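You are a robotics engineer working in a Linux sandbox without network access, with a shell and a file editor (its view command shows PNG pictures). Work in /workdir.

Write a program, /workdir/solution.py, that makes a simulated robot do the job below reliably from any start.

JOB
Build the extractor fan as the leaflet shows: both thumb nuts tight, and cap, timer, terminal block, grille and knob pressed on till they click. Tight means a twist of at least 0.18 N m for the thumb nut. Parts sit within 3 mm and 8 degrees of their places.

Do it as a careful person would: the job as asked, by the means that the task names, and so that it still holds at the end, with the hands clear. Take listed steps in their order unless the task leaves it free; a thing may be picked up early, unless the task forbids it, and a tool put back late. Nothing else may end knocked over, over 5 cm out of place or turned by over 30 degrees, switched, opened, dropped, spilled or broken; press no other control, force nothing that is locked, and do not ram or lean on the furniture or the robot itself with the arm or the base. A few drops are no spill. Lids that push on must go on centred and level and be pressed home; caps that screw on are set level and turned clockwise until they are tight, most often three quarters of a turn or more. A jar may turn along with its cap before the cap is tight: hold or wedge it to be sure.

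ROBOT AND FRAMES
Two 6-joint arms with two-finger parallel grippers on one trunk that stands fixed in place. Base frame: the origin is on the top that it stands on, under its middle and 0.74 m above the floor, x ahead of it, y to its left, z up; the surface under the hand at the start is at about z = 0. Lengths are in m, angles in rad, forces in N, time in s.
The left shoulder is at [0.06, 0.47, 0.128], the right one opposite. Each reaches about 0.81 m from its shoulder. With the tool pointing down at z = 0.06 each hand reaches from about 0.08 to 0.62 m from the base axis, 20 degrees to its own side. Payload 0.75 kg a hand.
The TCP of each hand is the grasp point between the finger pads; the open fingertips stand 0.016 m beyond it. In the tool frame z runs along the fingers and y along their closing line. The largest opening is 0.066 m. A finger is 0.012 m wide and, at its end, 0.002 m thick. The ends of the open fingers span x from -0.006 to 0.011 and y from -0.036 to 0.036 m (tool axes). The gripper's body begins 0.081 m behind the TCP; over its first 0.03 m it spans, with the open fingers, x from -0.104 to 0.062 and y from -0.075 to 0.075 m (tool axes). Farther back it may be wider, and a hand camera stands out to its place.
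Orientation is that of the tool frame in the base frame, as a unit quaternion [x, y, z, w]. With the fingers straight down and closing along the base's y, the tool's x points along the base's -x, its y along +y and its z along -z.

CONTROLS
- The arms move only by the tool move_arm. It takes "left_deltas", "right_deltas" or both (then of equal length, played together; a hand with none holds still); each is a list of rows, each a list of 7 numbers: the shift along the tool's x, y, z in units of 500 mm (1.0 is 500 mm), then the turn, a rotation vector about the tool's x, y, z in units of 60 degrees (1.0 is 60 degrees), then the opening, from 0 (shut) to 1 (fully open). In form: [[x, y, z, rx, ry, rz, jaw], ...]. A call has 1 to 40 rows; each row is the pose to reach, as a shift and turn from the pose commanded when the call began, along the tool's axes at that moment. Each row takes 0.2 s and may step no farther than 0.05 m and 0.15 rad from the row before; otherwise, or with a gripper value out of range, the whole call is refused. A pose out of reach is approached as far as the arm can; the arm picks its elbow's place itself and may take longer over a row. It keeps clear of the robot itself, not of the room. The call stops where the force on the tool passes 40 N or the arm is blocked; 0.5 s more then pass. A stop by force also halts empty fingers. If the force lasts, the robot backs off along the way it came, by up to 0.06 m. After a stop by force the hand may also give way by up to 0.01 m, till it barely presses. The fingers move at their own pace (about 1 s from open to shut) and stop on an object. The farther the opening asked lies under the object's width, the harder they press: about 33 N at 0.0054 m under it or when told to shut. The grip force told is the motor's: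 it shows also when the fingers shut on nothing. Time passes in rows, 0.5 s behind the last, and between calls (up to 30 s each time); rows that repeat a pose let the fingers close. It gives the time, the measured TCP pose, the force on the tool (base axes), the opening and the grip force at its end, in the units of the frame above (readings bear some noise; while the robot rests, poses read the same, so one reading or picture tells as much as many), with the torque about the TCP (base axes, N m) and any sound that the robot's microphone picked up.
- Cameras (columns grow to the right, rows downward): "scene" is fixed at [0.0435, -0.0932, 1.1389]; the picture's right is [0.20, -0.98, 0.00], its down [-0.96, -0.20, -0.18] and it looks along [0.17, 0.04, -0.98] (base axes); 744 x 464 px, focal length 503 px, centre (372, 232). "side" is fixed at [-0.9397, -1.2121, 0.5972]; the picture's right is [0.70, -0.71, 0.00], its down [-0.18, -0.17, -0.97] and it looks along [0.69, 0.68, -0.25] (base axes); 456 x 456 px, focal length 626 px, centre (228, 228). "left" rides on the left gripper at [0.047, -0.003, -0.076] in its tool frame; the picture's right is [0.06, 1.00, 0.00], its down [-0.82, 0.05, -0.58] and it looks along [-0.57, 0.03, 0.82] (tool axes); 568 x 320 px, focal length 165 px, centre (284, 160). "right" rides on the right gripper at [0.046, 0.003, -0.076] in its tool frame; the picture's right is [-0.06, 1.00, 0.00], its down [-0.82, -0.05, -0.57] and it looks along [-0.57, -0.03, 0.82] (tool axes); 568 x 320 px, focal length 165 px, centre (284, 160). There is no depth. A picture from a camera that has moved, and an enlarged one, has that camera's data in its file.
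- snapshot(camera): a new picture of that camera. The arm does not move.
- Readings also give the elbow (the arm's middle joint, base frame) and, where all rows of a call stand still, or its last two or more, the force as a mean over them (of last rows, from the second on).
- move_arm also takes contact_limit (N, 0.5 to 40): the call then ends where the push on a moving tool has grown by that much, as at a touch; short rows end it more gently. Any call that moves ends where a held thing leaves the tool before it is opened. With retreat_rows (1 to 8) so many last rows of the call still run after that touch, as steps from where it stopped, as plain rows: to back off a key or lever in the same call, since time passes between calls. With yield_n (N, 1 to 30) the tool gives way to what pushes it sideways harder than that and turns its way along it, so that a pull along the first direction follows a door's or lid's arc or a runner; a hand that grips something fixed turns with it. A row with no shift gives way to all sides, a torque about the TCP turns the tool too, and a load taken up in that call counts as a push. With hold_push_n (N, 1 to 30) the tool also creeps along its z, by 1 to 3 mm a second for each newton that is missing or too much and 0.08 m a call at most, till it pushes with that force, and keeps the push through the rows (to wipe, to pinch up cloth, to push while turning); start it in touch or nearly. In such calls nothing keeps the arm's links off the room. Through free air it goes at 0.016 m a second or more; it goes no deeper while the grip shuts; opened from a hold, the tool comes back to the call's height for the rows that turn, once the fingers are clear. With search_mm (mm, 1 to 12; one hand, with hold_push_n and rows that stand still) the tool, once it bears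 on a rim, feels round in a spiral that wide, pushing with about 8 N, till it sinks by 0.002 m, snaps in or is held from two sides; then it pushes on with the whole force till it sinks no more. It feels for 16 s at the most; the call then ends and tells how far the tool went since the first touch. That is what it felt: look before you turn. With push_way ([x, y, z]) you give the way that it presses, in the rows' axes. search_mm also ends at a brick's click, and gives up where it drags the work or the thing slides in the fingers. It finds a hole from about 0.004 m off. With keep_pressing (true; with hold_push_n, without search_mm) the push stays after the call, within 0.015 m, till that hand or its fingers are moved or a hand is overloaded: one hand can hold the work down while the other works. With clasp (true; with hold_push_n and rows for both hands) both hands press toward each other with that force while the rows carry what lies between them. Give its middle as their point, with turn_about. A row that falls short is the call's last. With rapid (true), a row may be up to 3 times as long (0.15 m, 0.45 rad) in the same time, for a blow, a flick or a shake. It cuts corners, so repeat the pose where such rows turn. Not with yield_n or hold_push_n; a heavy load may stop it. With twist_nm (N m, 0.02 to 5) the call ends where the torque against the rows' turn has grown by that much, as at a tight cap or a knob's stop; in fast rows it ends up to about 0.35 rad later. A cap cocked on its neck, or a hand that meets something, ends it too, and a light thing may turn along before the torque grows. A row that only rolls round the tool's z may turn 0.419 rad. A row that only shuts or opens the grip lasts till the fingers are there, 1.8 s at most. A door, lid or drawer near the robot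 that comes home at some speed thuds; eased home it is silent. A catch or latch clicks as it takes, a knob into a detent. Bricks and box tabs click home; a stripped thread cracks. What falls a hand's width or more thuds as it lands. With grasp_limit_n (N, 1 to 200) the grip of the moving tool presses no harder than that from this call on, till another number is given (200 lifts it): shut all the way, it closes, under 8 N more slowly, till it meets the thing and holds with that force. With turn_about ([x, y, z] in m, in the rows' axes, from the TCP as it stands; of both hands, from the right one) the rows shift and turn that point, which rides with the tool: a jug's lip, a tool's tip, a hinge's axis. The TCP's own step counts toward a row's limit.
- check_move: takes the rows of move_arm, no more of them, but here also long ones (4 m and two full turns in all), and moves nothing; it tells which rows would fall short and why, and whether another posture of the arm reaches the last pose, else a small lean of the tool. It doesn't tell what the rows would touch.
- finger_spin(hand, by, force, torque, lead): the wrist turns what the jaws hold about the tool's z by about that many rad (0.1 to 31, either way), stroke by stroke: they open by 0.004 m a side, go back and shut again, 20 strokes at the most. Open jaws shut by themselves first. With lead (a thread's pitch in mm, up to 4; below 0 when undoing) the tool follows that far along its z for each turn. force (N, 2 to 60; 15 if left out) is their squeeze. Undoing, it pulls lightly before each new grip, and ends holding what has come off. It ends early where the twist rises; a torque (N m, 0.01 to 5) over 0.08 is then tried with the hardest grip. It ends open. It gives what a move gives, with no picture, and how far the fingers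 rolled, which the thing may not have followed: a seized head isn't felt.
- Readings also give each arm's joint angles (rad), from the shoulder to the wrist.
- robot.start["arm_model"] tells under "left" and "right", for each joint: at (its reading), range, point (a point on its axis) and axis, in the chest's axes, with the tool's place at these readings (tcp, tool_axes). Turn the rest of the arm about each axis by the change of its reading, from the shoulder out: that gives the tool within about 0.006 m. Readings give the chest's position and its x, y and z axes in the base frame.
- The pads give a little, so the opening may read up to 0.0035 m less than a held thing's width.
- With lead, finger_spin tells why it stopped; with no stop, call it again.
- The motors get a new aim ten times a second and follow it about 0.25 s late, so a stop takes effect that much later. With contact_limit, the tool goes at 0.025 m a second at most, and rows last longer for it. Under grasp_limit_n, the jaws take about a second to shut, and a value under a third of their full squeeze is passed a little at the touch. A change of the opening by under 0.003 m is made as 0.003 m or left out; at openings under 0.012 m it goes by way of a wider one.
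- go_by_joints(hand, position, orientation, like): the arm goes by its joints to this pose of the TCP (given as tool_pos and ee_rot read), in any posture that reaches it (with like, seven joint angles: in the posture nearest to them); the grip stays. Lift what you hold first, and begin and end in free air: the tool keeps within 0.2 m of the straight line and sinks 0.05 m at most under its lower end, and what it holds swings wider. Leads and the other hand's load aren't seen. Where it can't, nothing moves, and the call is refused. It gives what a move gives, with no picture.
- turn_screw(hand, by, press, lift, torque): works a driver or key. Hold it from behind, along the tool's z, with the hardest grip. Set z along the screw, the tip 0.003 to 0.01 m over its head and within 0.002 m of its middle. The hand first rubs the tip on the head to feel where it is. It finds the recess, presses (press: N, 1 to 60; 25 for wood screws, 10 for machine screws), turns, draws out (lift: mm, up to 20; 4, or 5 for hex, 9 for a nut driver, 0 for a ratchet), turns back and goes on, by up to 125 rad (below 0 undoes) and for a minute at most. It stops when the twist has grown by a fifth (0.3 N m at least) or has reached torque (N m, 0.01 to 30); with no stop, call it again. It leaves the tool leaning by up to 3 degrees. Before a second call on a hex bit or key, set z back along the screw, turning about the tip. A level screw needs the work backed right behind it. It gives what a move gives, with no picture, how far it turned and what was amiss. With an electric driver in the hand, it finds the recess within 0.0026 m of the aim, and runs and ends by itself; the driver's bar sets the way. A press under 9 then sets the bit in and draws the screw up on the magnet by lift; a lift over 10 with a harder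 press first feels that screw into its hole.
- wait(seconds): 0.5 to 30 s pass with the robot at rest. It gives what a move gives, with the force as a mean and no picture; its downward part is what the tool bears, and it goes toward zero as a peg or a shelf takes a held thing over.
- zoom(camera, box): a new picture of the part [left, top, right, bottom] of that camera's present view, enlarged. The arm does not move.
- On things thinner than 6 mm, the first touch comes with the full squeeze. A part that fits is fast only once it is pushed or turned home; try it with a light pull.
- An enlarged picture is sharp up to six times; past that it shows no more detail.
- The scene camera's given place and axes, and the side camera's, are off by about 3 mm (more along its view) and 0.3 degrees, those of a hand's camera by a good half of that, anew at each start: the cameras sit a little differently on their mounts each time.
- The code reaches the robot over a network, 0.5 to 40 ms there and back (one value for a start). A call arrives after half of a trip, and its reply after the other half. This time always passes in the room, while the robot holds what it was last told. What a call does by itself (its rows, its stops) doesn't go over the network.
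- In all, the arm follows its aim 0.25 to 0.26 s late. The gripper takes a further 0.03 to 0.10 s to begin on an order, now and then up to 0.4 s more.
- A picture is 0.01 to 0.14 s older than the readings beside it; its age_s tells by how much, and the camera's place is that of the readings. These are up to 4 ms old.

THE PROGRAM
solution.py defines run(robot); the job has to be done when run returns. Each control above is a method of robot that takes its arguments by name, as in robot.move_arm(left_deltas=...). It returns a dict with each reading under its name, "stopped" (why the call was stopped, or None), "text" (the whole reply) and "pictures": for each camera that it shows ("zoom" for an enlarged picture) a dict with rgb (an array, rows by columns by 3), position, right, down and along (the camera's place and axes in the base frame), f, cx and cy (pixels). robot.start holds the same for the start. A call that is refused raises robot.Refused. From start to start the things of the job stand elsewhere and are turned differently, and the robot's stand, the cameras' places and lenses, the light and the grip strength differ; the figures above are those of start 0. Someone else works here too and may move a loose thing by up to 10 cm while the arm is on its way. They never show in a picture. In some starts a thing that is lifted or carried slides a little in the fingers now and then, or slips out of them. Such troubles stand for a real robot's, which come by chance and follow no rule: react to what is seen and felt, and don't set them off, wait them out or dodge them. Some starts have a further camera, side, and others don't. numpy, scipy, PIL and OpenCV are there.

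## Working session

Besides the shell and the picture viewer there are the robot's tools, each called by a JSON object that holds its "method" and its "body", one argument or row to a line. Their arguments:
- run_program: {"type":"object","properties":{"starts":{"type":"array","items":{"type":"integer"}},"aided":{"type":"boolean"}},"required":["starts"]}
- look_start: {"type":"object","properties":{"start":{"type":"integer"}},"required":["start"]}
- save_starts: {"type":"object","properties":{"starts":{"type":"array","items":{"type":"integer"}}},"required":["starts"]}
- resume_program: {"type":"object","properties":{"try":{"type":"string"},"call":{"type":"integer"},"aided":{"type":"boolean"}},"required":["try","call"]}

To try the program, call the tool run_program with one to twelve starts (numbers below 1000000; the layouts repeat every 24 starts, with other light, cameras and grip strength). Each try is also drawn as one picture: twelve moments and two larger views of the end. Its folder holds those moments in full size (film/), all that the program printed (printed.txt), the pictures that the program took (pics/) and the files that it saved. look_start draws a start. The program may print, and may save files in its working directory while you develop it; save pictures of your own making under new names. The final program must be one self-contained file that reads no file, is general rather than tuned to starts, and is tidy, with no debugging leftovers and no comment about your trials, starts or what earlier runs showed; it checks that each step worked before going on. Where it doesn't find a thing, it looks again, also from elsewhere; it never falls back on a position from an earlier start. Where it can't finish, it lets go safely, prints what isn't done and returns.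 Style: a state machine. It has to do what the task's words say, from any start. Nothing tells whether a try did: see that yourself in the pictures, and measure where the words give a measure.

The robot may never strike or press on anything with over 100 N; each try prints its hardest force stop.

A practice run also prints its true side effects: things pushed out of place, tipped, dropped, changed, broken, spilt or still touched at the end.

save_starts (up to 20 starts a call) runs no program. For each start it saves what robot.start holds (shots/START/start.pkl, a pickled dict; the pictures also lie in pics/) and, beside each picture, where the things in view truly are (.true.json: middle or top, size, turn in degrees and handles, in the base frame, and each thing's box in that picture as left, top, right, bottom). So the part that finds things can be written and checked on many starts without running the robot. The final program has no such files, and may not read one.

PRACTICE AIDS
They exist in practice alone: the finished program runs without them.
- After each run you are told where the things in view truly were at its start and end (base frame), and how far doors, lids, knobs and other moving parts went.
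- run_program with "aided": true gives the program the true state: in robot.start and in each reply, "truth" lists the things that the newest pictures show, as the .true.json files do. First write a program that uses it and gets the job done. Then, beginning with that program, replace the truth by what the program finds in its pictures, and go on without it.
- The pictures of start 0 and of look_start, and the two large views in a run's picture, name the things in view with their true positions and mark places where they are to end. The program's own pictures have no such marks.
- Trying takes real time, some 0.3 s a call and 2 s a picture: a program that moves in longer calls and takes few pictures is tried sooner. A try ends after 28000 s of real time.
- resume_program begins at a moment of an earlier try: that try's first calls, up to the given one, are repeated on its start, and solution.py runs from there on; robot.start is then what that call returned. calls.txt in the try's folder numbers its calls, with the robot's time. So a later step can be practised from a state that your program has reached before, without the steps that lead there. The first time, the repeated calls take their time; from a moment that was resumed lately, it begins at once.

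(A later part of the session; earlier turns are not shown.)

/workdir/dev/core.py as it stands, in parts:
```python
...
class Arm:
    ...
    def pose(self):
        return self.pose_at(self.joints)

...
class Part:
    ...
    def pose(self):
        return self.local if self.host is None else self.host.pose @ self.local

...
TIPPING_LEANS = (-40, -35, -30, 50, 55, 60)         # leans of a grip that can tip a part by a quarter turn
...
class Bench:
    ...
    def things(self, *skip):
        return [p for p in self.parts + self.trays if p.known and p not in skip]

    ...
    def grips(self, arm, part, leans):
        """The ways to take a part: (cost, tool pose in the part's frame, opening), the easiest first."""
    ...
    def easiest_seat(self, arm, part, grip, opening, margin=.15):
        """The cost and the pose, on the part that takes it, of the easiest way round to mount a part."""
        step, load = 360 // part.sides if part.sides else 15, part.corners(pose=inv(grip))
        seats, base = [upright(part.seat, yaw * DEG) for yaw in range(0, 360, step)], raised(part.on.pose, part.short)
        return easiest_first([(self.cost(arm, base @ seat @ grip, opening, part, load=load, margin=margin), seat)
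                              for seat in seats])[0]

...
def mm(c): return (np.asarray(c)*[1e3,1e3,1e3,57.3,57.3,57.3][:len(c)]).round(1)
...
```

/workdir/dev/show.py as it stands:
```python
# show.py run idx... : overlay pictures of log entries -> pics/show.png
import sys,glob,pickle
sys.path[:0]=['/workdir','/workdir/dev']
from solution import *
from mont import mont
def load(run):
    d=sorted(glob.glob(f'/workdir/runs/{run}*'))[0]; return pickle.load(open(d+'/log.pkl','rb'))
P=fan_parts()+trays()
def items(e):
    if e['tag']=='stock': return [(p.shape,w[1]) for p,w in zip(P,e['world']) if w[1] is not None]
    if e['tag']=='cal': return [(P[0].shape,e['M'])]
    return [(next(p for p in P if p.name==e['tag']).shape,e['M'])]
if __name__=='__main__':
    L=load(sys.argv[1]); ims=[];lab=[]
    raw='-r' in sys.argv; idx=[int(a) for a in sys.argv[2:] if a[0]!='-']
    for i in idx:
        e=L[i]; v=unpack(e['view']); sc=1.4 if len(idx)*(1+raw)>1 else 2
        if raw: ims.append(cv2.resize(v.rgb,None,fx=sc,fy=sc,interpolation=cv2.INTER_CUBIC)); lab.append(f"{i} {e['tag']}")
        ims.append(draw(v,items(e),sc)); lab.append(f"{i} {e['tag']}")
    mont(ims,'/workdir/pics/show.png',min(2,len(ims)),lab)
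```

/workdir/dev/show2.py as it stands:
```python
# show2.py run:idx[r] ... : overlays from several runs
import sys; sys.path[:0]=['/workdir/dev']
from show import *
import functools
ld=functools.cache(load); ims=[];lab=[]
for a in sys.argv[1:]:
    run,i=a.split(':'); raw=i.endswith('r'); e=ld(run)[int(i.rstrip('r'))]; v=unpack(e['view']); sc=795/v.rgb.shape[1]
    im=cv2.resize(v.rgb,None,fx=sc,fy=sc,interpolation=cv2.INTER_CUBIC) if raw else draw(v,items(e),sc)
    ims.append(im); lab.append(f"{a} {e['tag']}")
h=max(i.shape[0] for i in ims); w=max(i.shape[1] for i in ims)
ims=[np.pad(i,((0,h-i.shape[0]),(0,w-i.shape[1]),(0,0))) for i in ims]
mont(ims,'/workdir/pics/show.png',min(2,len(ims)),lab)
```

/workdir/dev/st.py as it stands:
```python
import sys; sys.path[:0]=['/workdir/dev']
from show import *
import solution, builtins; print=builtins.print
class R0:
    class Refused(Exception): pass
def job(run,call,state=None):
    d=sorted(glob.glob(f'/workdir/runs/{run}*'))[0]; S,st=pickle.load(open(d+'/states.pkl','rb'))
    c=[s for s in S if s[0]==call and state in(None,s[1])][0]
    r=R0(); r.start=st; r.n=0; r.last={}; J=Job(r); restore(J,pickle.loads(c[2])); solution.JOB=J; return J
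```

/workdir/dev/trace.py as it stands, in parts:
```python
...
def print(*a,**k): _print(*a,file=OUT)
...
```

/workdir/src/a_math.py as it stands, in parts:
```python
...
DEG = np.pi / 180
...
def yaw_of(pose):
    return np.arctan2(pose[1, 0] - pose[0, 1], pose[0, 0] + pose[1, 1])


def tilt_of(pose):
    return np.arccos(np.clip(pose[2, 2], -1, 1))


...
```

{"method": "run_program", "body": {
  "starts": [48,49,50,52,53,54,55,57,58,59,60,61],
  "aided": true
}}

```text
start 48: the program ran to its end; ended at 1494 s after 890 calls; force stops 0; side effects: none; picture: runs/037_start48/film.png
truly, at the start (base frame, m): fan back plate middle [0.322, 0.075, 0.04], turned 5.0 degrees; fan motor middle [0.426, 0.293, 0.03], turned 31.0 degrees; impeller middle [0.403, 0.413, 0.014], turned -90.0 degrees; capacitor middle [0.168, 0.257, 0.019], turned 132.0 degrees; fan hood middle [0.396, -0.184, 0.047], turned -95.0 degrees; filter pad middle [0.249, -0.237, 0.013], turned -95.0 degrees; spinner cap middle [0.33, 0.251, 0.011], turned 60.0 degrees; timer module middle [0.315, 0.317, 0.017], turned -70.0 degrees; terminal block middle [0.258, 0.25, 0.012], turned -20.0 degrees; thumb nut middle [0.15, -0.171, 0.008], turned 99.0 degrees; thumb nut middle [0.224, -0.176, 0.012], turned -31.0 degrees; round grille middle [0.279, 0.421, 0.022], turned -90.0 degrees; timer knob middle [0.196, 0.423, 0.007], turned 125.0 degrees; purple face cloth middle [0.347, -0.433, 0.018], its own corners [[0.353, -0.424, 0.003], [0.462, -0.379, 0.003], [0.301, -0.505, 0.003], [0.203, -0.389, 0.004]], 34% lying open; bathroom cleaner spray middle [0.437, -0.722, 0.25], turned -8.0 degrees; sanitiser spray middle [0.308, -0.731, 0.25], turned -5.0 degrees
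truly, at the end (base frame, m): fan back plate middle [0.267, 0.103, 0.04], turned -179.0 degrees; fan motor middle [0.29, 0.104, 0.031], turned 13.0 degrees; impeller middle [0.29, 0.104, 0.039], turned -149.0 degrees; capacitor middle [0.201, 0.104, 0.024], turned 117.0 degrees; fan hood middle [0.266, 0.103, 0.047], turned -179.0 degrees; filter pad middle [0.289, 0.103, 0.075], turned -29.0 degrees; spinner cap middle [0.29, 0.104, 0.055], turned 101.0 degrees; timer module middle [0.201, 0.059, 0.021], turned -178.0 degrees; terminal block middle [0.2, 0.135, 0.019], turned -179.0 degrees; thumb nut middle [0.183, 0.163, 0.074], turned -30.0 degrees; thumb nut middle [0.35, 0.042, 0.074], turned -25.0 degrees; round grille middle [0.29, 0.103, 0.085], turned -134.0 degrees; timer knob middle [0.215, 0.066, 0.089], turned 79.0 degrees; purple face cloth middle [0.347, -0.433, 0.018], its own corners [[0.353, -0.424, 0.003], [0.462, -0.379, 0.003], [0.301, -0.505, 0.003], [0.203, -0.389, 0.004]], 34% lying open; green parts tray middle [0.345, 0.355, 0.006], turned -90.0 degrees; bathroom cleaner spray middle [0.437, -0.722, 0.25], turned -8.0 degrees
 left: []

start 49: the program ran to its end; ended at 1515 s after 884 calls; force stops 0; side effects: none; picture: runs/037_start49/film.png
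truly, at the start (base frame, m): fan back plate middle [0.397, 0.138, 0.04], turned -167.0 degrees; fan motor middle [0.437, 0.349, 0.03], turned -90.0 degrees; impeller middle [0.419, 0.482, 0.014], turned -90.0 degrees; capacitor middle [0.186, 0.36, 0.019], turned -42.0 degrees; fan hood middle [0.407, -0.124, 0.047], turned -90.0 degrees; filter pad middle [0.264, -0.189, 0.013], turned -90.0 degrees; spinner cap middle [0.44, 0.4, 0.011], turned -9.0 degrees; timer module middle [0.357, 0.338, 0.02], turned -90.0 degrees; terminal block middle [0.202, 0.306, 0.008], turned -116.0 degrees; thumb nut middle [0.173, -0.148, 0.008], turned 17.0 degrees; thumb nut middle [0.232, -0.126, 0.012], turned 148.0 degrees; round grille middle [0.279, 0.498, 0.022], turned -42.0 degrees; timer knob middle [0.33, 0.416, 0.011], turned -14.0 degrees; bathroom cleaner spray middle [0.437, -0.672, 0.25], turned -8.0 degrees; purple face cloth middle [0.347, -0.383, 0.018], its own corners [[0.353, -0.374, 0.003], [0.462, -0.329, 0.003], [0.301, -0.455, 0.003], [0.203, -0.339, 0.004]], 34% lying open; sanitiser spray middle [0.308, -0.681, 0.25], turned -5.0 degrees
truly, at the end (base frame, m): fan back plate middle [0.281, 0.104, 0.04], turned 179.0 degrees; fan motor middle [0.305, 0.104, 0.031], turned -132.0 degrees; impeller middle [0.305, 0.104, 0.039], turned -140.0 degrees; capacitor middle [0.215, 0.107, 0.024], turned -68.0 degrees; fan hood middle [0.28, 0.103, 0.047], turned 179.0 degrees; filter pad middle [0.305, 0.103, 0.075], turned -40.0 degrees; spinner cap middle [0.305, 0.104, 0.055], turned -45.0 degrees; timer module middle [0.214, 0.062, 0.021], turned -180.0 degrees; thumb nut middle [0.2, 0.167, 0.074], turned -84.0 degrees; thumb nut middle [0.362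, 0.041, 0.074], turned 180.0 degrees; round grille middle [0.304, 0.103, 0.085], turned -103.0 degrees; timer knob middle [0.228, 0.068, 0.089], turned -60.0 degrees; purple face cloth middle [0.347, -0.383, 0.018], its own corners [[0.353, -0.374, 0.003], [0.462, -0.329, 0.003], [0.301, -0.455, 0.003], [0.203, -0.339, 0.004]], 34% lying open; bathroom cleaner spray middle [0.437, -0.672, 0.25], turned -8.0 degrees; green parts tray middle [0.362, 0.423, 0.006], turned -90.0 degrees; sanitiser spray middle [0.308, -0.681, 0.25], turned -5.0 degrees
truly, parts that move: brown carton back bottom flap turns from 90 (shut) to 0 (open) degrees: 0 at the start, 0 to 0 on the way, 0 at the end
thumb nut: the thumb nut is not where it was
 left: []

start 50: the program ran to its end; ended at 1587 s after 938 calls; force stops 0; side effects: none; picture: runs/037_start50/film.png
truly, at the start (base frame, m): fan back plate middle [0.325, 0.096, 0.04], turned -74.0 degrees; fan motor middle [0.42, 0.28, 0.03], turned -90.0 degrees; impeller middle [0.403, 0.413, 0.014], turned -90.0 degrees; capacitor middle [0.166, 0.307, 0.019], turned -161.0 degrees; fan hood middle [0.4, -0.175, 0.047], turned -90.0 degrees; filter pad middle [0.083, -0.176, 0.009], turned 136.0 degrees; spinner cap middle [0.29, 0.291, 0.011], turned -83.0 degrees; timer module middle [0.34, 0.27, 0.02], turned -90.0 degrees; terminal block middle [0.237, 0.332, 0.012], turned 170.0 degrees; thumb nut middle [0.157, -0.136, 0.008], turned -90.0 degrees; thumb nut middle [0.24, -0.167, 0.012], turned 8.0 degrees; round grille middle [0.28, 0.434, 0.022], turned -52.0 degrees; timer knob middle [0.198, 0.407, 0.007], turned 34.0 degrees; purple face cloth middle [0.347, -0.433, 0.018], its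 own corners [[0.353, -0.424, 0.003], [0.462, -0.379, 0.003], [0.301, -0.505, 0.003], [0.203, -0.389, 0.004]], 34% lying open; bathroom cleaner spray middle [0.437, -0.722, 0.25], turned -8.0 degrees; sanitiser spray middle [0.308, -0.731, 0.25], turned -5.0 degrees
truly, at the end (base frame, m): fan back plate middle [0.266, 0.097, 0.04], turned -180.0 degrees; fan motor middle [0.29, 0.098, 0.031], turned -124.0 degrees; impeller middle [0.29, 0.098, 0.039], turned -131.0 degrees; capacitor middle [0.2, 0.099, 0.024], turned -163.0 degrees; fan hood middle [0.265, 0.097, 0.047], turned -180.0 degrees; filter pad middle [0.29, 0.097, 0.075], turned 171.0 degrees; spinner cap middle [0.29, 0.098, 0.055], turned -109.0 degrees; timer module middle [0.2, 0.054, 0.021], turned -180.0 degrees; terminal block middle [0.2, 0.13, 0.019], turned -180.0 degrees; thumb nut middle [0.183, 0.159, 0.074], turned 169.0 degrees; thumb nut middle [0.348, 0.035, 0.074], turned 49.0 degrees; round grille middle [0.289, 0.097, 0.085], turned -100.0 degrees; timer knob middle [0.213, 0.061, 0.089], turned -30.0 degrees; purple face cloth middle [0.347, -0.433, 0.018], its own corners [[0.353, -0.424, 0.003], [0.462, -0.379, 0.003], [0.301, -0.505, 0.003], [0.203, -0.389, 0.004]], 34% lying open; green parts tray middle [0.345, 0.355, 0.006], turned -90.0 degrees; bathroom cleaner spray middle [0.437, -0.722, 0.25], turned -8.0 degrees
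thumb nut: the thumb nut is not where it was
 left: []

start 52: the program ran to its end; ended at 1587 s after 989 calls; force stops 0; side effects: none; picture: runs/037_start52/film.png
truly, at the start (base frame, m): fan back plate middle [0.396, 0.079, 0.04], turned 171.0 degrees; fan motor middle [0.421, 0.3, 0.03], turned -89.0 degrees; impeller middle [0.401, 0.433, 0.014], turned -89.0 degrees; capacitor middle [0.176, 0.289, 0.019], turned 118.0 degrees; fan hood middle [0.4, -0.175, 0.047], turned -90.0 degrees; filter pad middle [0.258, -0.24, 0.013], turned -90.0 degrees; spinner cap middle [0.415, 0.359, 0.011], turned -12.0 degrees; timer module middle [0.355, 0.293, 0.017], turned -70.0 degrees; terminal block middle [0.276, 0.278, 0.012], turned -166.0 degrees; thumb nut middle [0.166, -0.197, 0.008], turned -135.0 degrees; thumb nut middle [0.152, -0.09, 0.008], turned 147.0 degrees; round grille middle [0.292, 0.426, 0.022], turned 12.0 degrees; timer knob middle [0.315, 0.353, 0.011], turned -89.0 degrees; purple face cloth middle [0.347, -0.433, 0.018], its own corners [[0.353, -0.424, 0.003], [0.462, -0.379, 0.003], [0.301, -0.505, 0.003], [0.203, -0.389, 0.004]], 34% lying open; bathroom cleaner spray middle [0.437, -0.722, 0.25], turned -8.0 degrees; sanitiser spray middle [0.308, -0.731, 0.25], turned -5.0 degrees
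truly, at the end (base frame, m): fan back plate middle [0.279, 0.101, 0.04], turned -180.0 degrees; fan motor middle [0.303, 0.102, 0.031], turned -107.0 degrees; impeller middle [0.303, 0.102, 0.039], turned -145.0 degrees; capacitor middle [0.214, 0.103, 0.024], turned 111.0 degrees; fan hood middle [0.279, 0.101, 0.047], turned -180.0 degrees; filter pad middle [0.303, 0.1, 0.075], turned -69.0 degrees; timer module middle [0.214, 0.058, 0.022], turned -180.0 degrees; terminal block middle [0.213, 0.134, 0.019], turned -180.0 degrees; thumb nut middle [0.362, 0.04, 0.074], turned 147.0 degrees; thumb nut middle [0.197, 0.163, 0.074], turned 43.0 degrees; round grille middle [0.303, 0.101, 0.085], turned -36.0 degrees; timer knob middle [0.227, 0.065, 0.089], turned -131.0 degrees; purple face cloth middle [0.347, -0.433, 0.018], its own corners [[0.353, -0.424, 0.003], [0.462, -0.379, 0.003], [0.301, -0.505, 0.003], [0.203, -0.389, 0.004]], 34% lying open; green parts tray middle [0.344, 0.374, 0.006], turned -89.0 degrees; bathroom cleaner spray middle [0.437, -0.722, 0.25], turned -8.0 degrees; sanitiser spray middle [0.308, -0.731, 0.25], turned -5.0 degrees
 left: []

start 53: the program ran to its end; ended at 1510 s after 884 calls; force stops 0; side effects: none; picture: runs/037_start53/film.png
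truly, at the start (base frame, m): fan back plate middle [0.29, 0.1, 0.04], turned -26.0 degrees; fan motor middle [0.439, 0.29, 0.03], turned -87.0 degrees; impeller middle [0.416, 0.423, 0.014], turned -87.0 degrees; capacitor middle [0.285, 0.274, 0.023], turned -87.0 degrees; fan hood middle [0.4, -0.175, 0.047], turned -90.0 degrees; filter pad middle [0.258, -0.24, 0.013], turned -90.0 degrees; spinner cap middle [0.382, 0.338, 0.011], turned -87.0 degrees; timer module middle [0.36, 0.277, 0.02], turned -87.0 degrees; terminal block middle [0.196, 0.296, 0.008], turned 95.0 degrees; thumb nut middle [0.24, -0.149, 0.012], turned 41.0 degrees; thumb nut middle [0.16, -0.101, 0.008], turned 24.0 degrees; round grille middle [0.292, 0.425, 0.022], turned -87.0 degrees; timer knob middle [0.313, 0.332, 0.011], turned -116.0 degrees; purple face cloth middle [0.347, -0.433, 0.018], its own corners [[0.353, -0.424, 0.003], [0.462, -0.379, 0.003], [0.301, -0.505, 0.003], [0.203, -0.389, 0.004]], 34% lying open; bathroom cleaner spray middle [0.437, -0.722, 0.25], turned -8.0 degrees; green parts tray middle [0.361, 0.362, 0.006], turned -87.0 degrees
truly, at the end (base frame, m): fan back plate middle [0.282, 0.098, 0.04], turned 178.0 degrees; fan motor middle [0.306, 0.097, 0.031], turned -123.0 degrees; impeller middle [0.305, 0.097, 0.039], turned -134.0 degrees; capacitor middle [0.215, 0.102, 0.024], turned -112.0 degrees; fan hood middle [0.281, 0.097, 0.047], turned 178.0 degrees; filter pad middle [0.304, 0.096, 0.075], turned -39.0 degrees; spinner cap middle [0.306, 0.097, 0.055], turned -123.0 degrees; timer module middle [0.214, 0.057, 0.021], turned 178.0 degrees; terminal block middle [0.217, 0.133, 0.019], turned 178.0 degrees; thumb nut middle [0.361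, 0.033, 0.074], turned 22.0 degrees; thumb nut middle [0.202, 0.162, 0.074], turned -133.0 degrees; round grille middle [0.305, 0.096, 0.085], turned -138.0 degrees; timer knob middle [0.228, 0.063, 0.089], turned -152.0 degrees; purple face cloth middle [0.347, -0.433, 0.018], its own corners [[0.353, -0.424, 0.003], [0.462, -0.379, 0.003], [0.301, -0.505, 0.003], [0.203, -0.389, 0.004]], 34% lying open; green parts tray middle [0.361, 0.362, 0.006], turned -87.0 degrees; bathroom cleaner spray middle [0.437, -0.722, 0.25], turned -8.0 degrees
 left: []

start 54: the program ran to its end; ended at 1536 s after 918 calls; force stops 0; side effects: none; picture: runs/037_start54/film.png
truly, at the start (base frame, m): fan back plate middle [0.357, 0.142, 0.04], turned 19.0 degrees; fan motor middle [0.42, 0.33, 0.03], turned -90.0 degrees; impeller middle [0.418, 0.48, 0.014], turned -125.0 degrees; capacitor middle [0.265, 0.32, 0.023], turned -90.0 degrees; fan hood middle [0.408, -0.116, 0.047], turned -87.0 degrees; filter pad middle [0.27, -0.19, 0.013], turned -87.0 degrees; spinner cap middle [0.364, 0.353, 0.011], turned 0.0 degrees; timer module middle [0.313, 0.334, 0.017], turned -18.0 degrees; terminal block middle [0.169, 0.376, 0.008], turned 24.0 degrees; thumb nut middle [0.187, -0.153, 0.008], turned -41.0 degrees; thumb nut middle [0.165, -0.038, 0.008], turned -161.0 degrees; round grille middle [0.279, 0.471, 0.022], turned -90.0 degrees; timer knob middle [0.315, 0.385, 0.011], turned -90.0 degrees; bathroom cleaner spray middle [0.437, -0.672, 0.25], turned -8.0 degrees; purple face cloth middle [0.347, -0.383, 0.018], its own corners [[0.353, -0.374, 0.003], [0.462, -0.329, 0.003], [0.301, -0.455, 0.003], [0.203, -0.339, 0.004]], 34% lying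 open; sanitiser spray middle [0.308, -0.681, 0.25], turned -5.0 degrees
truly, at the end (base frame, m): fan back plate middle [0.268, 0.116, 0.04], turned 179.0 degrees; fan motor middle [0.291, 0.115, 0.031], turned -125.0 degrees; impeller middle [0.291, 0.116, 0.039], turned 174.0 degrees; capacitor middle [0.202, 0.119, 0.024], turned -127.0 degrees; fan hood middle [0.267, 0.115, 0.047], turned 179.0 degrees; filter pad middle [0.292, 0.114, 0.075], turned -34.0 degrees; spinner cap middle [0.291, 0.115, 0.055], turned -46.0 degrees; timer module middle [0.201, 0.074, 0.021], turned 180.0 degrees; terminal block middle [0.202, 0.15, 0.019], turned 179.0 degrees; thumb nut middle [0.349, 0.052, 0.074], turned -155.0 degrees; thumb nut middle [0.187, 0.179, 0.074], turned 72.0 degrees; round grille middle [0.291, 0.115, 0.085], turned -151.0 degrees; timer knob middle [0.215, 0.08, 0.089], turned -147.0 degrees; purple face cloth middle [0.347, -0.383, 0.018], its own corners [[0.353, -0.374, 0.003], [0.462, -0.329, 0.003], [0.301, -0.455, 0.003], [0.203, -0.339, 0.004]], 34% lying open; sanitiser spray middle [0.308, -0.681, 0.25], turned -5.0 degrees; bathroom cleaner spray middle [0.437, -0.672, 0.25], turned -8.0 degrees
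truly, parts that move: brown carton back bottom flap turns from 90 (shut) to 0 (open) degrees: 0 at the start, 0 to 0 on the way, 0 at the end
 left: []

start 55: the program ran to its end; ended at 1614 s after 985 calls; force stops 0; side effects: none; picture: runs/037_start55/film.png
truly, at the start (base frame, m): fan back plate middle [0.316, 0.084, 0.04], turned 19.0 degrees; fan motor middle [0.42, 0.288, 0.03], turned -96.0 degrees; impeller middle [0.418, 0.423, 0.014], turned -96.0 degrees; capacitor middle [0.177, 0.279, 0.019], turned -172.0 degrees; fan hood middle [0.4, -0.175, 0.047], turned -90.0 degrees; filter pad middle [0.258, -0.248, 0.013], turned -27.0 degrees; spinner cap middle [0.371, 0.344, 0.011], turned -96.0 degrees; timer module middle [0.336, 0.301, 0.017], turned -26.0 degrees; terminal block middle [0.268, 0.278, 0.012], turned 11.0 degrees; thumb nut middle [0.156, -0.122, 0.008], turned 166.0 degrees; thumb nut middle [0.169, -0.068, 0.008], turned 145.0 degrees; round grille middle [0.296, 0.445, 0.022], turned -96.0 degrees; timer knob middle [0.304, 0.369, 0.011], turned 168.0 degrees; purple face cloth middle [0.347, -0.433, 0.018], its own corners [[0.353, -0.424, 0.003], [0.462, -0.379, 0.003], [0.301, -0.505, 0.003], [0.203, -0.389, 0.004]], 34% lying open; bathroom cleaner spray middle [0.437, -0.722, 0.25], turned -8.0 degrees; sanitiser spray middle [0.308, -0.731, 0.25], turned -5.0 degrees
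truly, at the end (base frame, m): fan back plate middle [0.274, 0.097, 0.04], turned 177.0 degrees; fan motor middle [0.298, 0.096, 0.031], turned -136.0 degrees; impeller middle [0.298, 0.096, 0.039], turned -158.0 degrees; capacitor middle [0.208, 0.102, 0.024], turned -178.0 degrees; fan hood middle [0.274, 0.096, 0.047], turned 177.0 degrees; filter pad middle [0.298, 0.095, 0.075], turned 29.0 degrees; spinner cap middle [0.298, 0.096, 0.055], turned -139.0 degrees; timer module middle [0.206, 0.057, 0.021], turned 177.0 degrees; terminal block middle [0.21, 0.133, 0.019], turned 178.0 degrees; thumb nut middle [0.353, 0.031, 0.074], turned 15.0 degrees; thumb nut middle [0.195, 0.162, 0.074], turned 18.0 degrees; round grille middle [0.298, 0.095, 0.085], turned -159.0 degrees; timer knob middle [0.22, 0.063, 0.089], turned 119.0 degrees; purple face cloth middle [0.347, -0.433, 0.018], its own corners [[0.353, -0.424, 0.003], [0.462, -0.379, 0.003], [0.301, -0.505, 0.003], [0.203, -0.389, 0.004]], 34% lying open; green parts tray middle [0.354, 0.371, 0.006], turned -96.0 degrees; bathroom cleaner spray middle [0.437, -0.722, 0.25], turned -8.0 degrees
 left: []

start 57: the program ran to its end; ended at 1529 s after 913 calls; force stops 0; side effects: none; picture: runs/037_start57/film.png
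truly, at the start (base frame, m): fan back plate middle [0.383, 0.076, 0.04], turned 10.0 degrees; fan motor middle [0.42, 0.28, 0.03], turned -90.0 degrees; impeller middle [0.403, 0.413, 0.014], turned -90.0 degrees; capacitor middle [0.174, 0.319, 0.019], turned 111.0 degrees; fan hood middle [0.401, -0.186, 0.047], turned -95.0 degrees; filter pad middle [0.254, -0.238, 0.013], turned -95.0 degrees; spinner cap middle [0.435, 0.332, 0.011], turned 126.0 degrees; timer module middle [0.325, 0.322, 0.017], turned -62.0 degrees; terminal block middle [0.279, 0.329, 0.012], turned 56.0 degrees; thumb nut middle [0.269, -0.089, 0.012], turned -95.0 degrees; thumb nut middle [0.191, -0.164, 0.008], turned 121.0 degrees; round grille middle [0.279, 0.421, 0.022], turned -90.0 degrees; timer knob middle [0.195, 0.402, 0.007], turned -105.0 degrees; purple face cloth middle [0.347, -0.433, 0.018], its own corners [[0.353, -0.424, 0.003], [0.462, -0.379, 0.003], [0.301, -0.505, 0.003], [0.203, -0.389, 0.004]], 34% lying open; bathroom cleaner spray middle [0.437, -0.722, 0.25], turned -8.0 degrees; sanitiser spray middle [0.308, -0.731, 0.25], turned -5.0 degrees
truly, at the end (base frame, m): fan back plate middle [0.268, 0.094, 0.04], turned 179.0 degrees; fan motor middle [0.292, 0.094, 0.031], turned -125.0 degrees; impeller middle [0.292, 0.094, 0.039], turned -135.0 degrees; capacitor middle [0.202, 0.097, 0.024], turned 94.0 degrees; fan hood middle [0.267, 0.093, 0.047], turned 179.0 degrees; filter pad middle [0.292, 0.092, 0.075], turned -34.0 degrees; spinner cap middle [0.292, 0.094, 0.055], turned 80.0 degrees; timer module middle [0.201, 0.052, 0.021], turned 179.0 degrees; terminal block middle [0.203, 0.128, 0.019], turned 179.0 degrees; thumb nut middle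 [0.187, 0.157, 0.074], turned 179.0 degrees; thumb nut middle [0.349, 0.03, 0.074], turned 147.0 degrees; round grille middle [0.291, 0.093, 0.085], turned -137.0 degrees; timer knob middle [0.215, 0.058, 0.089], turned -164.0 degrees; purple face cloth middle [0.347, -0.433, 0.018], its own corners [[0.353, -0.424, 0.003], [0.462, -0.379, 0.003], [0.301, -0.505, 0.003], [0.203, -0.389, 0.004]], 34% lying open; green parts tray middle [0.345, 0.355, 0.006], turned -90.0 degrees; sanitiser spray middle [0.308, -0.731, 0.25], turned -5.0 degrees
 left: []

start 58: the program ran to its end; ended at 1455 s after 894 calls; force stops 0; side effects: none; picture: runs/037_start58/film.png
truly, at the start (base frame, m): fan back plate middle [0.269, 0.092, 0.04], turned -101.0 degrees; fan motor middle [0.421, 0.284, 0.03], turned -95.0 degrees; impeller middle [0.421, 0.434, 0.014], turned 77.0 degrees; capacitor middle [0.172, 0.326, 0.019], turned -65.0 degrees; fan hood middle [0.4, -0.175, 0.047], turned -90.0 degrees; filter pad middle [0.258, -0.24, 0.013], turned -90.0 degrees; spinner cap middle [0.371, 0.339, 0.011], turned -95.0 degrees; timer module middle [0.341, 0.281, 0.02], turned -95.0 degrees; terminal block middle [0.177, 0.367, 0.008], turned 1.0 degrees; thumb nut middle [0.162, -0.066, 0.008], turned -1.0 degrees; thumb nut middle [0.178, -0.213, 0.008], turned 178.0 degrees; round grille middle [0.294, 0.437, 0.022], turned -95.0 degrees; timer knob middle [0.322, 0.348, 0.011], turned -95.0 degrees; purple face cloth middle [0.347, -0.433, 0.018], its own corners [[0.353, -0.424, 0.003], [0.462, -0.379, 0.003], [0.301, -0.505, 0.003], [0.203, -0.389, 0.004]], 34% lying open; bathroom cleaner spray middle [0.437, -0.722, 0.25], turned -8.0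 degrees; sanitiser spray middle [0.308, -0.731, 0.25], turned -5.0 degrees
truly, at the end (base frame, m): fan back plate middle [0.28, 0.1, 0.04], turned -180.0 degrees; fan motor middle [0.304, 0.101, 0.031], turned -128.0 degrees; impeller middle [0.304, 0.101, 0.039], turned 17.0 degrees; capacitor middle [0.214, 0.102, 0.024], turned -75.0 degrees; fan hood middle [0.28, 0.1, 0.047], turned -180.0 degrees; filter pad middle [0.303, 0.099, 0.075], turned -33.0 degrees; spinner cap middle [0.304, 0.101, 0.055], turned -123.0 degrees; timer module middle [0.214, 0.057, 0.021], turned -180.0 degrees; terminal block middle [0.214, 0.133, 0.019], turned -180.0 degrees; thumb nut middle [0.198, 0.162, 0.074], turned -112.0 degrees; thumb nut middle [0.363, 0.038, 0.074], turned 92.0 degrees; round grille middle [0.304, 0.1, 0.085], turned -141.0 degrees; timer knob middle [0.228, 0.063, 0.089], turned -141.0 degrees; purple face cloth middle [0.347, -0.433, 0.018], its own corners [[0.353, -0.424, 0.003], [0.462, -0.379, 0.003], [0.301, -0.505, 0.003], [0.203, -0.389, 0.004]], 34% lying open; green parts tray middle [0.354, 0.365, 0.006], turned -95.0 degrees; bathroom cleaner spray middle [0.437, -0.722, 0.25], turned -8.0 degrees
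 left: []

start 59: the program ran to its end; ended at 1701 s after 1048 calls; force stops 0; side effects: none; picture: runs/037_start59/film.png
truly, at the start (base frame, m): fan back plate middle [0.277, 0.097, 0.04], turned 152.0 degrees; fan motor middle [0.432, 0.306, 0.03], turned 129.0 degrees; impeller middle [0.414, 0.419, 0.014], turned -86.0 degrees; capacitor middle [0.172, 0.343, 0.019], turned 73.0 degrees; fan hood middle [0.408, -0.182, 0.047], turned -92.0 degrees; filter pad middle [0.263, -0.242, 0.013], turned -92.0 degrees; spinner cap middle [0.396, 0.249, 0.011], turned -22.0 degrees; timer module middle [0.34, 0.27, 0.02], turned -90.0 degrees; terminal block middle [0.175, 0.292, 0.008], turned -167.0 degrees; thumb nut middle [0.16, -0.098, 0.008], turned -164.0 degrees; thumb nut middle [0.241, -0.14, 0.012], turned 136.0 degrees; round grille middle [0.279, 0.421, 0.022], turned -90.0 degrees; timer knob middle [0.323, 0.328, 0.011], turned 85.0 degrees; purple face cloth middle [0.347, -0.433, 0.018], its own corners [[0.353, -0.424, 0.003], [0.462, -0.379, 0.003], [0.301, -0.505, 0.003], [0.203, -0.389, 0.004]], 34% lying open; bathroom cleaner spray middle [0.437, -0.722, 0.25], turned -8.0 degrees; sanitiser spray middle [0.308, -0.731, 0.25], turned -5.0 degrees
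truly, at the end (base frame, m): fan back plate middle [0.27, 0.099, 0.04], turned -179.0 degrees; fan motor middle [0.294, 0.099, 0.031], turned 131.0 degrees; impeller middle [0.294, 0.099, 0.039], turned -142.0 degrees; capacitor middle [0.204, 0.1, 0.024], turned 59.0 degrees; fan hood middle [0.27, 0.099, 0.047], turned -179.0 degrees; filter pad middle [0.294, 0.098, 0.075], turned -83.0 degrees; spinner cap middle [0.294, 0.099, 0.055], turned 13.0 degrees; timer module middle [0.205, 0.055, 0.021], turned -179.0 degrees; terminal block middle [0.204, 0.131, 0.019], turned -179.0 degrees; thumb nut middle [0.187, 0.16, 0.074], turned 65.0 degrees; thumb nut middle [0.353, 0.038, 0.074], turned 97.0 degrees; round grille middle [0.294, 0.099, 0.085], turned -137.0 degrees; timer knob middle [0.219, 0.062, 0.089], turned 44.0 degrees; purple face cloth middle [0.347, -0.433, 0.018], its own corners [[0.353, -0.424, 0.003], [0.462, -0.379, 0.003], [0.301, -0.505, 0.003], [0.203, -0.389, 0.004]], 34% lying open; green parts tray middle [0.345, 0.355, 0.006], turned -90.0 degrees; bathroom cleaner spray middle [0.437, -0.722, 0.25], turned -8.0 degrees
motor: stopped in row 6 (left hand): the held thing left the tool; the commanded pose is now the measured one
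thumb nut: it does not go in
filter pad: the filter pad is not where it was
 left: []

start 60: the program ran to its end; ended at 1527 s after 918 calls; force stops 0; side effects: none; picture: runs/037_start60/film.png
truly, at the start (base frame, m): fan back plate middle [0.402, 0.086, 0.04], turned -88.0 degrees; fan motor middle [0.416, 0.322, 0.03], turned 89.0 degrees; impeller middle [0.403, 0.428, 0.014], turned -89.0 degrees; capacitor middle [0.282, 0.351, 0.023], turned -87.0 degrees; fan hood middle [0.4, -0.175, 0.047], turned -90.0 degrees; filter pad middle [0.258, -0.24, 0.013], turned -90.0 degrees; spinner cap middle [0.365, 0.33, 0.011], turned -90.0 degrees; timer module middle [0.318, 0.259, 0.017], turned -64.0 degrees; terminal block middle [0.196, 0.357, 0.008], turned 77.0 degrees; thumb nut middle [0.167, -0.093, 0.008], turned -117.0 degrees; thumb nut middle [0.162, -0.206, 0.008], turned 20.0 degrees; round grille middle [0.279, 0.421, 0.022], turned -90.0 degrees; timer knob middle [0.188, 0.491, 0.007], turned 106.0 degrees; purple face cloth middle [0.347, -0.433, 0.018], its own corners [[0.353, -0.424, 0.003], [0.462, -0.379, 0.003], [0.301, -0.505, 0.003], [0.203, -0.389, 0.004]], 34% lying open; bathroom cleaner spray middle [0.437, -0.722, 0.25], turned -8.0 degrees; sanitiser spray middle [0.308, -0.731, 0.25], turned -5.0 degrees
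truly, at the end (base frame, m): fan back plate middle [0.281, 0.098, 0.04], turned -179.0 degrees; fan motor middle [0.305, 0.099, 0.031], turned 65.0 degrees; impeller middle [0.305, 0.099, 0.039], turned -129.0 degrees; capacitor middle [0.215, 0.099, 0.024], turned -122.0 degrees; fan hood middle [0.28, 0.097, 0.047], turned -179.0 degrees; filter pad middle [0.305, 0.097, 0.075], turned -32.0 degrees; spinner cap middle [0.305, 0.099, 0.055], turned -113.0 degrees; timer module middle [0.216, 0.054, 0.021], turned 1.0 degrees; terminal block middle [0.214, 0.13, 0.019], turned -179.0 degrees; thumb nut middle [0.364, 0.038, 0.074], turned 158.0 degrees; thumb nut middle [0.198, 0.158, 0.074], turned -101.0 degrees; round grille middle [0.304, 0.098, 0.085], turned -131.0 degrees; timer knob middle [0.229, 0.06, 0.089], turned 21.0 degrees; purple face cloth middle [0.347, -0.433, 0.018], its own corners [[0.353, -0.424, 0.003], [0.462, -0.379, 0.003], [0.301, -0.505, 0.003], [0.203, -0.389, 0.004]], 34% lying open; green parts tray middle [0.345, 0.355, 0.006], turned -90.0 degrees; bathroom cleaner spray middle [0.437, -0.722, 0.25], turned -8.0 degrees
truly, parts that move: brown carton back bottom flap turns from 90 (shut) to 0 (open) degrees: 0 at the start, 0 to 0 on the way, 0 at the end
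 left: []

start 61: the program ran to its end; ended at 854 s after 250 calls; force stops 0; side effects: none; picture: runs/037_start61/film.png
truly, at the start (base frame, m): fan back plate middle [0.376, 0.084, 0.04], turned 23.0 degrees; fan motor middle [0.42, 0.28, 0.03], turned -90.0 degrees; impeller middle [0.403, 0.413, 0.014], turned -90.0 degrees; capacitor middle [0.271, 0.321, 0.023], turned -178.0 degrees; fan hood middle [0.4, -0.175, 0.047], turned -90.0 degrees; filter pad middle [0.258, -0.24, 0.013], turned -90.0 degrees; spinner cap middle [0.351, 0.244, 0.011], turned -81.0 degrees; timer module middle [0.43, 0.332, 0.017], turned -10.0 degrees; terminal block middle [0.203, 0.331, 0.008], turned -111.0 degrees; thumb nut middle [0.165, -0.214, 0.008], turned 54.0 degrees; thumb nut middle [0.272, -0.106, 0.012], turned 14.0 degrees; round grille middle [0.279, 0.421, 0.022], turned -90.0 degrees; timer knob middle [0.315, 0.335, 0.011], turned -90.0 degrees; purple face cloth middle [0.347, -0.433, 0.018], its own corners [[0.353, -0.424, 0.003], [0.462, -0.379, 0.003], [0.301, -0.505, 0.003], [0.203, -0.389, 0.004]], 34% lying open; bathroom cleaner spray middle [0.437, -0.722, 0.25], turned -8.0 degrees; glass cleaner spray middle [0.178, -0.74, 0.25], turned -6.0 degrees
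truly, at the end (base frame, m): fan back plate middle [0.276, 0.097, 0.04], turned -180.0 degrees; fan motor middle [0.3, 0.097, 0.031], turned -84.0 degrees; impeller middle [0.3, 0.097, 0.039], turned -136.0 degrees; capacitor middle [0.272, 0.321, 0.023], turned -178.0 degrees; fan hood middle [0.4, -0.175, 0.047], turned -90.0 degrees; filter pad middle [0.258, -0.24, 0.013], turned -90.0 degrees; spinner cap middle [0.3, 0.097, 0.055], turned -57.0 degrees; timer module middle [0.431, 0.332, 0.017], turned 99.0 degrees; terminal block middle [0.381, 0.424, 0.018], turned 151.0 degrees; thumb nut middle [0.165, -0.214, 0.008], turned 54.0 degrees; thumb nut middle [0.272, -0.106, 0.012], turned 14.0 degrees; round grille middle [0.28, 0.421, 0.022], turned -90.0 degrees; timer knob middle [0.316, 0.335, 0.011], turned -90.0 degrees; purple face cloth middle [0.347, -0.433, 0.018], its own corners [[0.353, -0.424, 0.003], [0.462, -0.379, 0.003], [0.301, -0.505, 0.003], [0.203, -0.389, 0.004]], 34% lying open; green parts tray middle [0.346, 0.355, 0.006], turned -90.0 degrees; bathroom cleaner spray middle [0.437, -0.722, 0.25], turned -8.0 degrees
terminal block: there is no way to take it
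terminal block: there is no way to take it
terminal block: there is no way to take it
terminal block: there is no way to take it
terminal block: there is no way to take it
terminal block: there is no way to take it
terminal block: there is no way to take it
terminal block: there is no way to take it
terminal block: there is no way to take it
terminal block: there is no way to take it
terminal block: there is no way to take it
terminal block: there is no way to take it
terminal block: there is no way to take it
Not done: terminal block, capacitor, timer, hood, thumb nut, thumb nut, filter pad, knob, grille
 left: ['terminal block', 'capacitor', 'timer', 'hood', 'thumb nut', 'thumb nut', 'filter pad', 'knob', 'grille']
```

```bash
cd /workdir; awk '/survey terminal/{c=1} c' runs/037_start61/trace.txt | sed -n 1,75p | cut -c1-230
```

```text
[150] survey terminal block t=262
    stock 53 []
[152] inspect terminal block t=267
    rec 54 terminal block 1 [('0.87', 'c0.92', [0.0, 1.0, 0.0]), ('0.61', 'c0.87', [-1.0, 0.0, 0.0]), ('0.55', 'c0.90', [0.0, 0.0, 1.0])] [0.1 0.6 5.5]
[154] find_top terminal block t=271
    see 55 terminal block 0.71 [-0.1  1.4 -4.   0.  -0.   0.2]
[157] plan terminal block t=281
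[157] pick terminal block t=281
    see 56 terminal block 0.86 [-0.4 -0.3  0.8  0.   0.  -0.2]
    settle 0.7 0.3 [-0.2 -0.2  0.8  0.   0.1 -0.1]
    grip 0.023 29.7
    load 57 terminal block 0.93 (0.93) [-0.5 -0.6  0.7  0.1 -0.8 -0.1]
[167] relay terminal block t=302
    load 58 terminal block 0.98 (0.97) [-1.9  0.5  1.8  0.4 -0.   0.3]
    load 59 terminal block 0.69 (0.94) [-0.   0.  -0.3 -0.2 -0.  -0.1]
    settle 0.0 0.4 [ 0.4  0.1 -0.2  0.1 -0.3 -0. ]
    push 1.8 1.5 [ 0.  -0.2 -1.2 -0.1 -0.   0.1]  [1.9, 0.3, 6.7]
[179] inspect terminal block t=321
    rec 60 terminal block 1 [('0.92', 'c0.97', [-0.0, -0.0, 1.0]), ('0.70', 'c0.97', [-1.0, -0.0, 0.0]), ('0.52', 'c0.95', [0.0, 1.0, 0.0])] [0.4 0.8 0.9]
[182] find_top terminal block t=330
    see 61 terminal block 0.92 [ 0.2  0.  -0.8  0.   0.  -0. ]
[183] plan terminal block t=330
terminal block: there is no way to take it
[183] recover terminal block t=330
[183] survey terminal block t=330
    stock 62 []
[185] inspect terminal block t=363
    rec 63 terminal block 1 [('0.91', 'c0.93', [-0.0, -0.0, 1.0]), ('0.73', 'c0.93', [-1.0, -0.0, -0.0]), ('0.53', 'c0.93', [-0.0, 1.0, -0.0])] [-0.1  0.1  0.3]
[187] find_top terminal block t=367
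    see 64 terminal block 0.87 [-0.  -0.   0.1  0.1 -0.1  0.1]
[188] plan terminal block t=367
terminal block: there is no way to take it
[188] recover terminal block t=367
[188] survey terminal block t=367
    stock 65 []
[190] inspect terminal block t=402
    rec 66 terminal block 1 [('0.94', 'c0.76', [0.0, 0.0, 1.0]), ('0.74', 'c0.72', [-1.0, 0.0, 0.0]), ('0.52', 'c0.72', [0.0, 1.0, -0.0])] [-0.1 -0.2 -0.1]
[192] find_top terminal block t=406
    see 67 terminal block 0.82 [-0.1 -0.  -0.5  0.1  0.   0.2]
[193] plan terminal block t=406
terminal block: there is no way to take it
[193] recover terminal block t=406
[193] survey terminal block t=406
    stock 68 []
[195] inspect terminal block t=440
    rec 69 terminal block 1 [('0.91', 'c0.96', [-0.0, 0.0, 1.0]), ('0.63', 'c0.96', [-1.0, -0.0, -0.0]), ('0.61', 'c0.96', [-0.0, 1.0, -0.0])] [0.9 0.  0.5]
[197] find_top terminal block t=445
    see 70 terminal block 0.76 [-0.1  0.3  0.8  0.   0.  -0.1]
[198] plan terminal block t=445
terminal block: there is no way to take it
[198] recover terminal block t=445
[198] survey terminal block t=445
    stock 71 []
[200] inspect terminal block t=481
    rec 72 terminal block 1 [('0.95', 'c0.98', [-0.0, 0.0, 1.0]), ('0.61', 'c0.98', [-1.0, 0.0, 0.0]), ('0.42', 'c0.98', [-0.0, 1.0, 0.0])] [-0.4 -0.1 -1.3]
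[202] find_top terminal block t=484
    see 73 terminal block 0.92 [ 0.1  0.  -0.3 -0.1 -0.   0. ]
[203] plan terminal block t=484
terminal block: there is no way to take it
[203] recover terminal block t=484
[203] survey terminal block t=484
    stock 74 []
[205] inspect terminal block t=519
    rec 75 terminal block 1 [('0.95', 'c0.98', [-0.0, 0.0, 1.0]), ('0.73', 'c0.98', [-1.0, 0.0, -0.0]), ('0.52', 'c0.98', [0.0, 1.0, -0.0])] [-0.1  0.1  0.7]
[207] find_top terminal block t=523
    see 76 terminal block 0.91 [-0.1  0.   0.1 -0.1 -0.1 -0.2]
[208] plan terminal block t=523
terminal block: there is no way to take it
[208] recover terminal block t=523
[208] survey terminal block t=523
    stock 77 []
[210] inspect terminal block t=557
    rec 78 terminal block 1 [('0.93', 'c0.87', [-0.0, -0.0, 1.0]), ('0.66', 'c0.86', [0.0, 1.0, -0.0]), ('0.63', 'c0.86', [-1.0, -0.0, 0.0])] [-0.1  0.3 -0.1]
[213] find_top terminal block t=564
    see 79 terminal block 0.77 [-0.4 -0.2  1.2 -0.1  0.2 -0. ]
```

View /workdir/runs/037_start61/film.png

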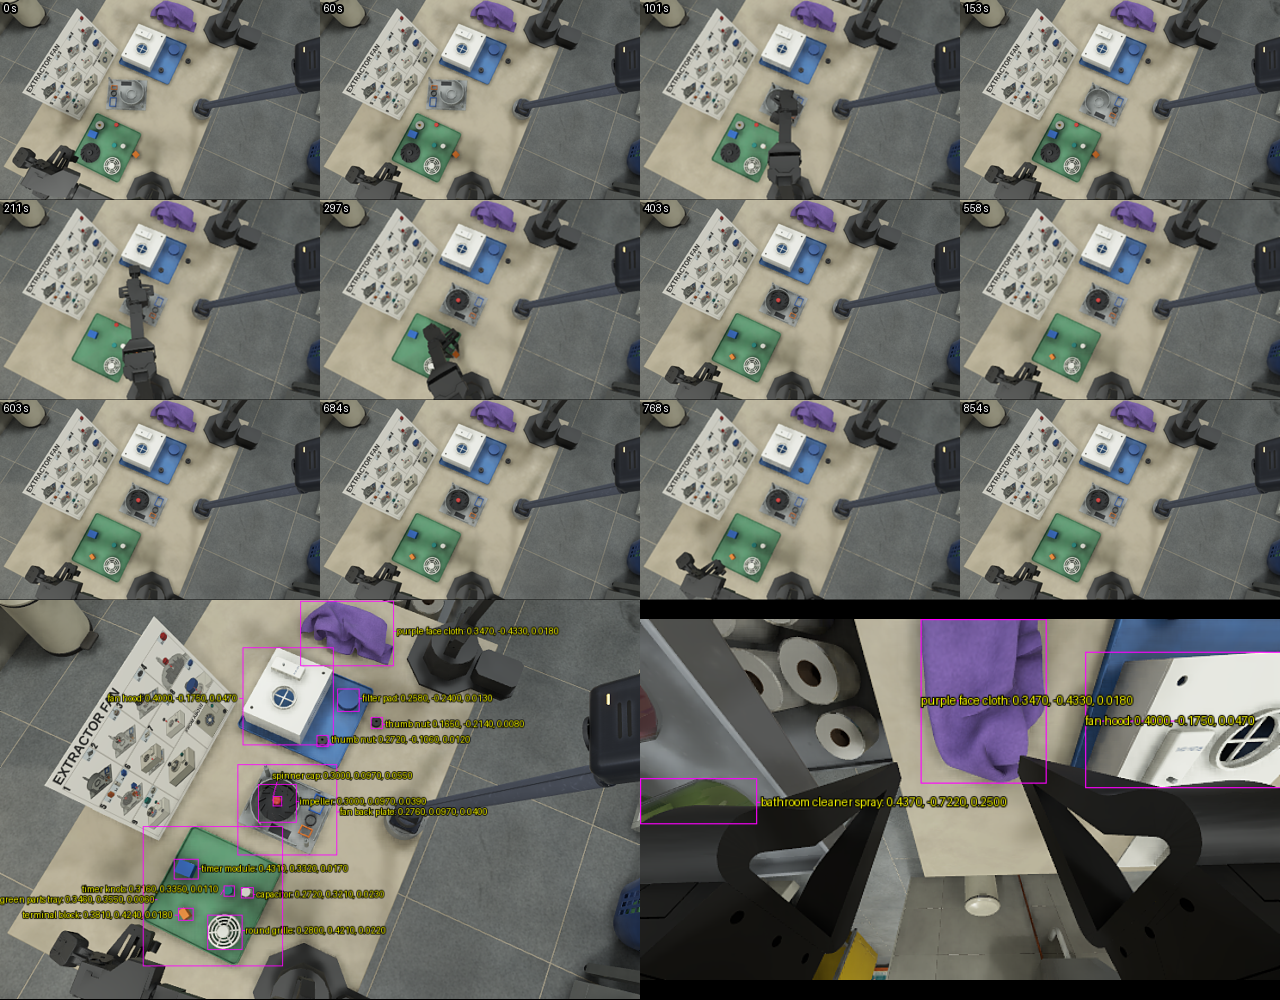

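```bash
cd /workdir; cat > /tmp/d.py <<'P'
import sys; sys.path[:0]=['/workdir/dev']
from st import *
J=job('037_start61',183,'plan'); p=J.part
print(p.pose.round(3)); 
for q in J.things(): print(q.name,mm(q.middle),round(tilt_of(q.pose)/DEG),round(yaw_of(q.pose)/DEG))
for arm in J.arms:
    for leans in ([0],[20,-20,25,-25,30,-30],TIPPING_LEANS):
        G=J.grips(arm,p,leans); print(arm.side,leans,len(G),[(round(c,1),round(J.easiest_seat(arm,p,g,o)[0],1)) for c,g,o in G])
P
python /tmp/d.py; python dev/show2.py 037_start61:55 037_start61:61 037_start61:64 037_start61:67
```

```text
[[-0.874  0.487 -0.     0.381]
 [ 0.487  0.874  0.001  0.421]
 [ 0.     0.    -1.     0.032]
 [ 0.     0.     0.     1.   ]]
back plate [274.4  94.   40. ] 0 -180
motor [298.   94.5  31.5] 0 0
impeller [298.2  94.3  39.5] 0 -44
cap [298.4  94.6  55.5] 0 31
terminal block [381.2 420.6  18.2] 180 -103
capacitor [271.4 316.9  23. ] 0 6
timer [428.8 327.9  17. ] 90 95
hood [ 399.  -178.1   42.5] 0 -90
thumb nut [ 164.4 -215.6    7.5] 0 9
thumb nut [ 271.  -108.1   11.6] 0 0
filter pad [ 256.9 -240.5   13.1] 0 -11
knob [314.6 330.7  11. ] 0 9
grille [278.1 416.7  21.8] 0 0
green tray [342.6 349.6   6. ] 0 0
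blue tray [ 348.2 -178.2    6.1] 0 0
left [0] 3 [(np.float64(2.6), inf), (np.float64(3.0), inf), (np.float64(3.6), inf)]
left [20, -20, 25, -25, 30, -30] 20 [(np.float64(2.7), inf), (np.float64(2.9), inf), (np.float64(2.9), inf), (np.float64(3.0), inf), (np.float64(3.1), inf), (np.float64(3.3), inf), (np.float64(3.3), inf), (np.float64(3.5), inf), (np.float64(3.6), inf), (np.float64(4.0), inf), (np.float64(4.0), inf), (np.float64(4.4), inf), (np.float64(4.5), inf), (np.float64(4.7), inf), (np.float64(4.8), inf), (np.float64(4.8), inf), (np.float64(4.9), inf), (np.float64(5.0), inf), (np.float64(5.0), inf), (np.float64(5.1), inf)]
left (-40, -35, -30, 50, 55, 60) 11 [(np.float64(3.0), inf), (np.float64(3.1), inf), (np.float64(3.1), inf), (np.float64(3.6), inf), (np.float64(5.1), inf), (np.float64(5.5), inf), (np.float64(5.7), inf), (np.float64(5.8), inf), (np.float64(6.7), inf), (np.float64(7.2), inf), (np.float64(10.4), inf)]
right [0] 0 []
right [20, -20, 25, -25, 30, -30] 0 []
right (-40, -35, -30, 50, 55, 60) 0 []
```

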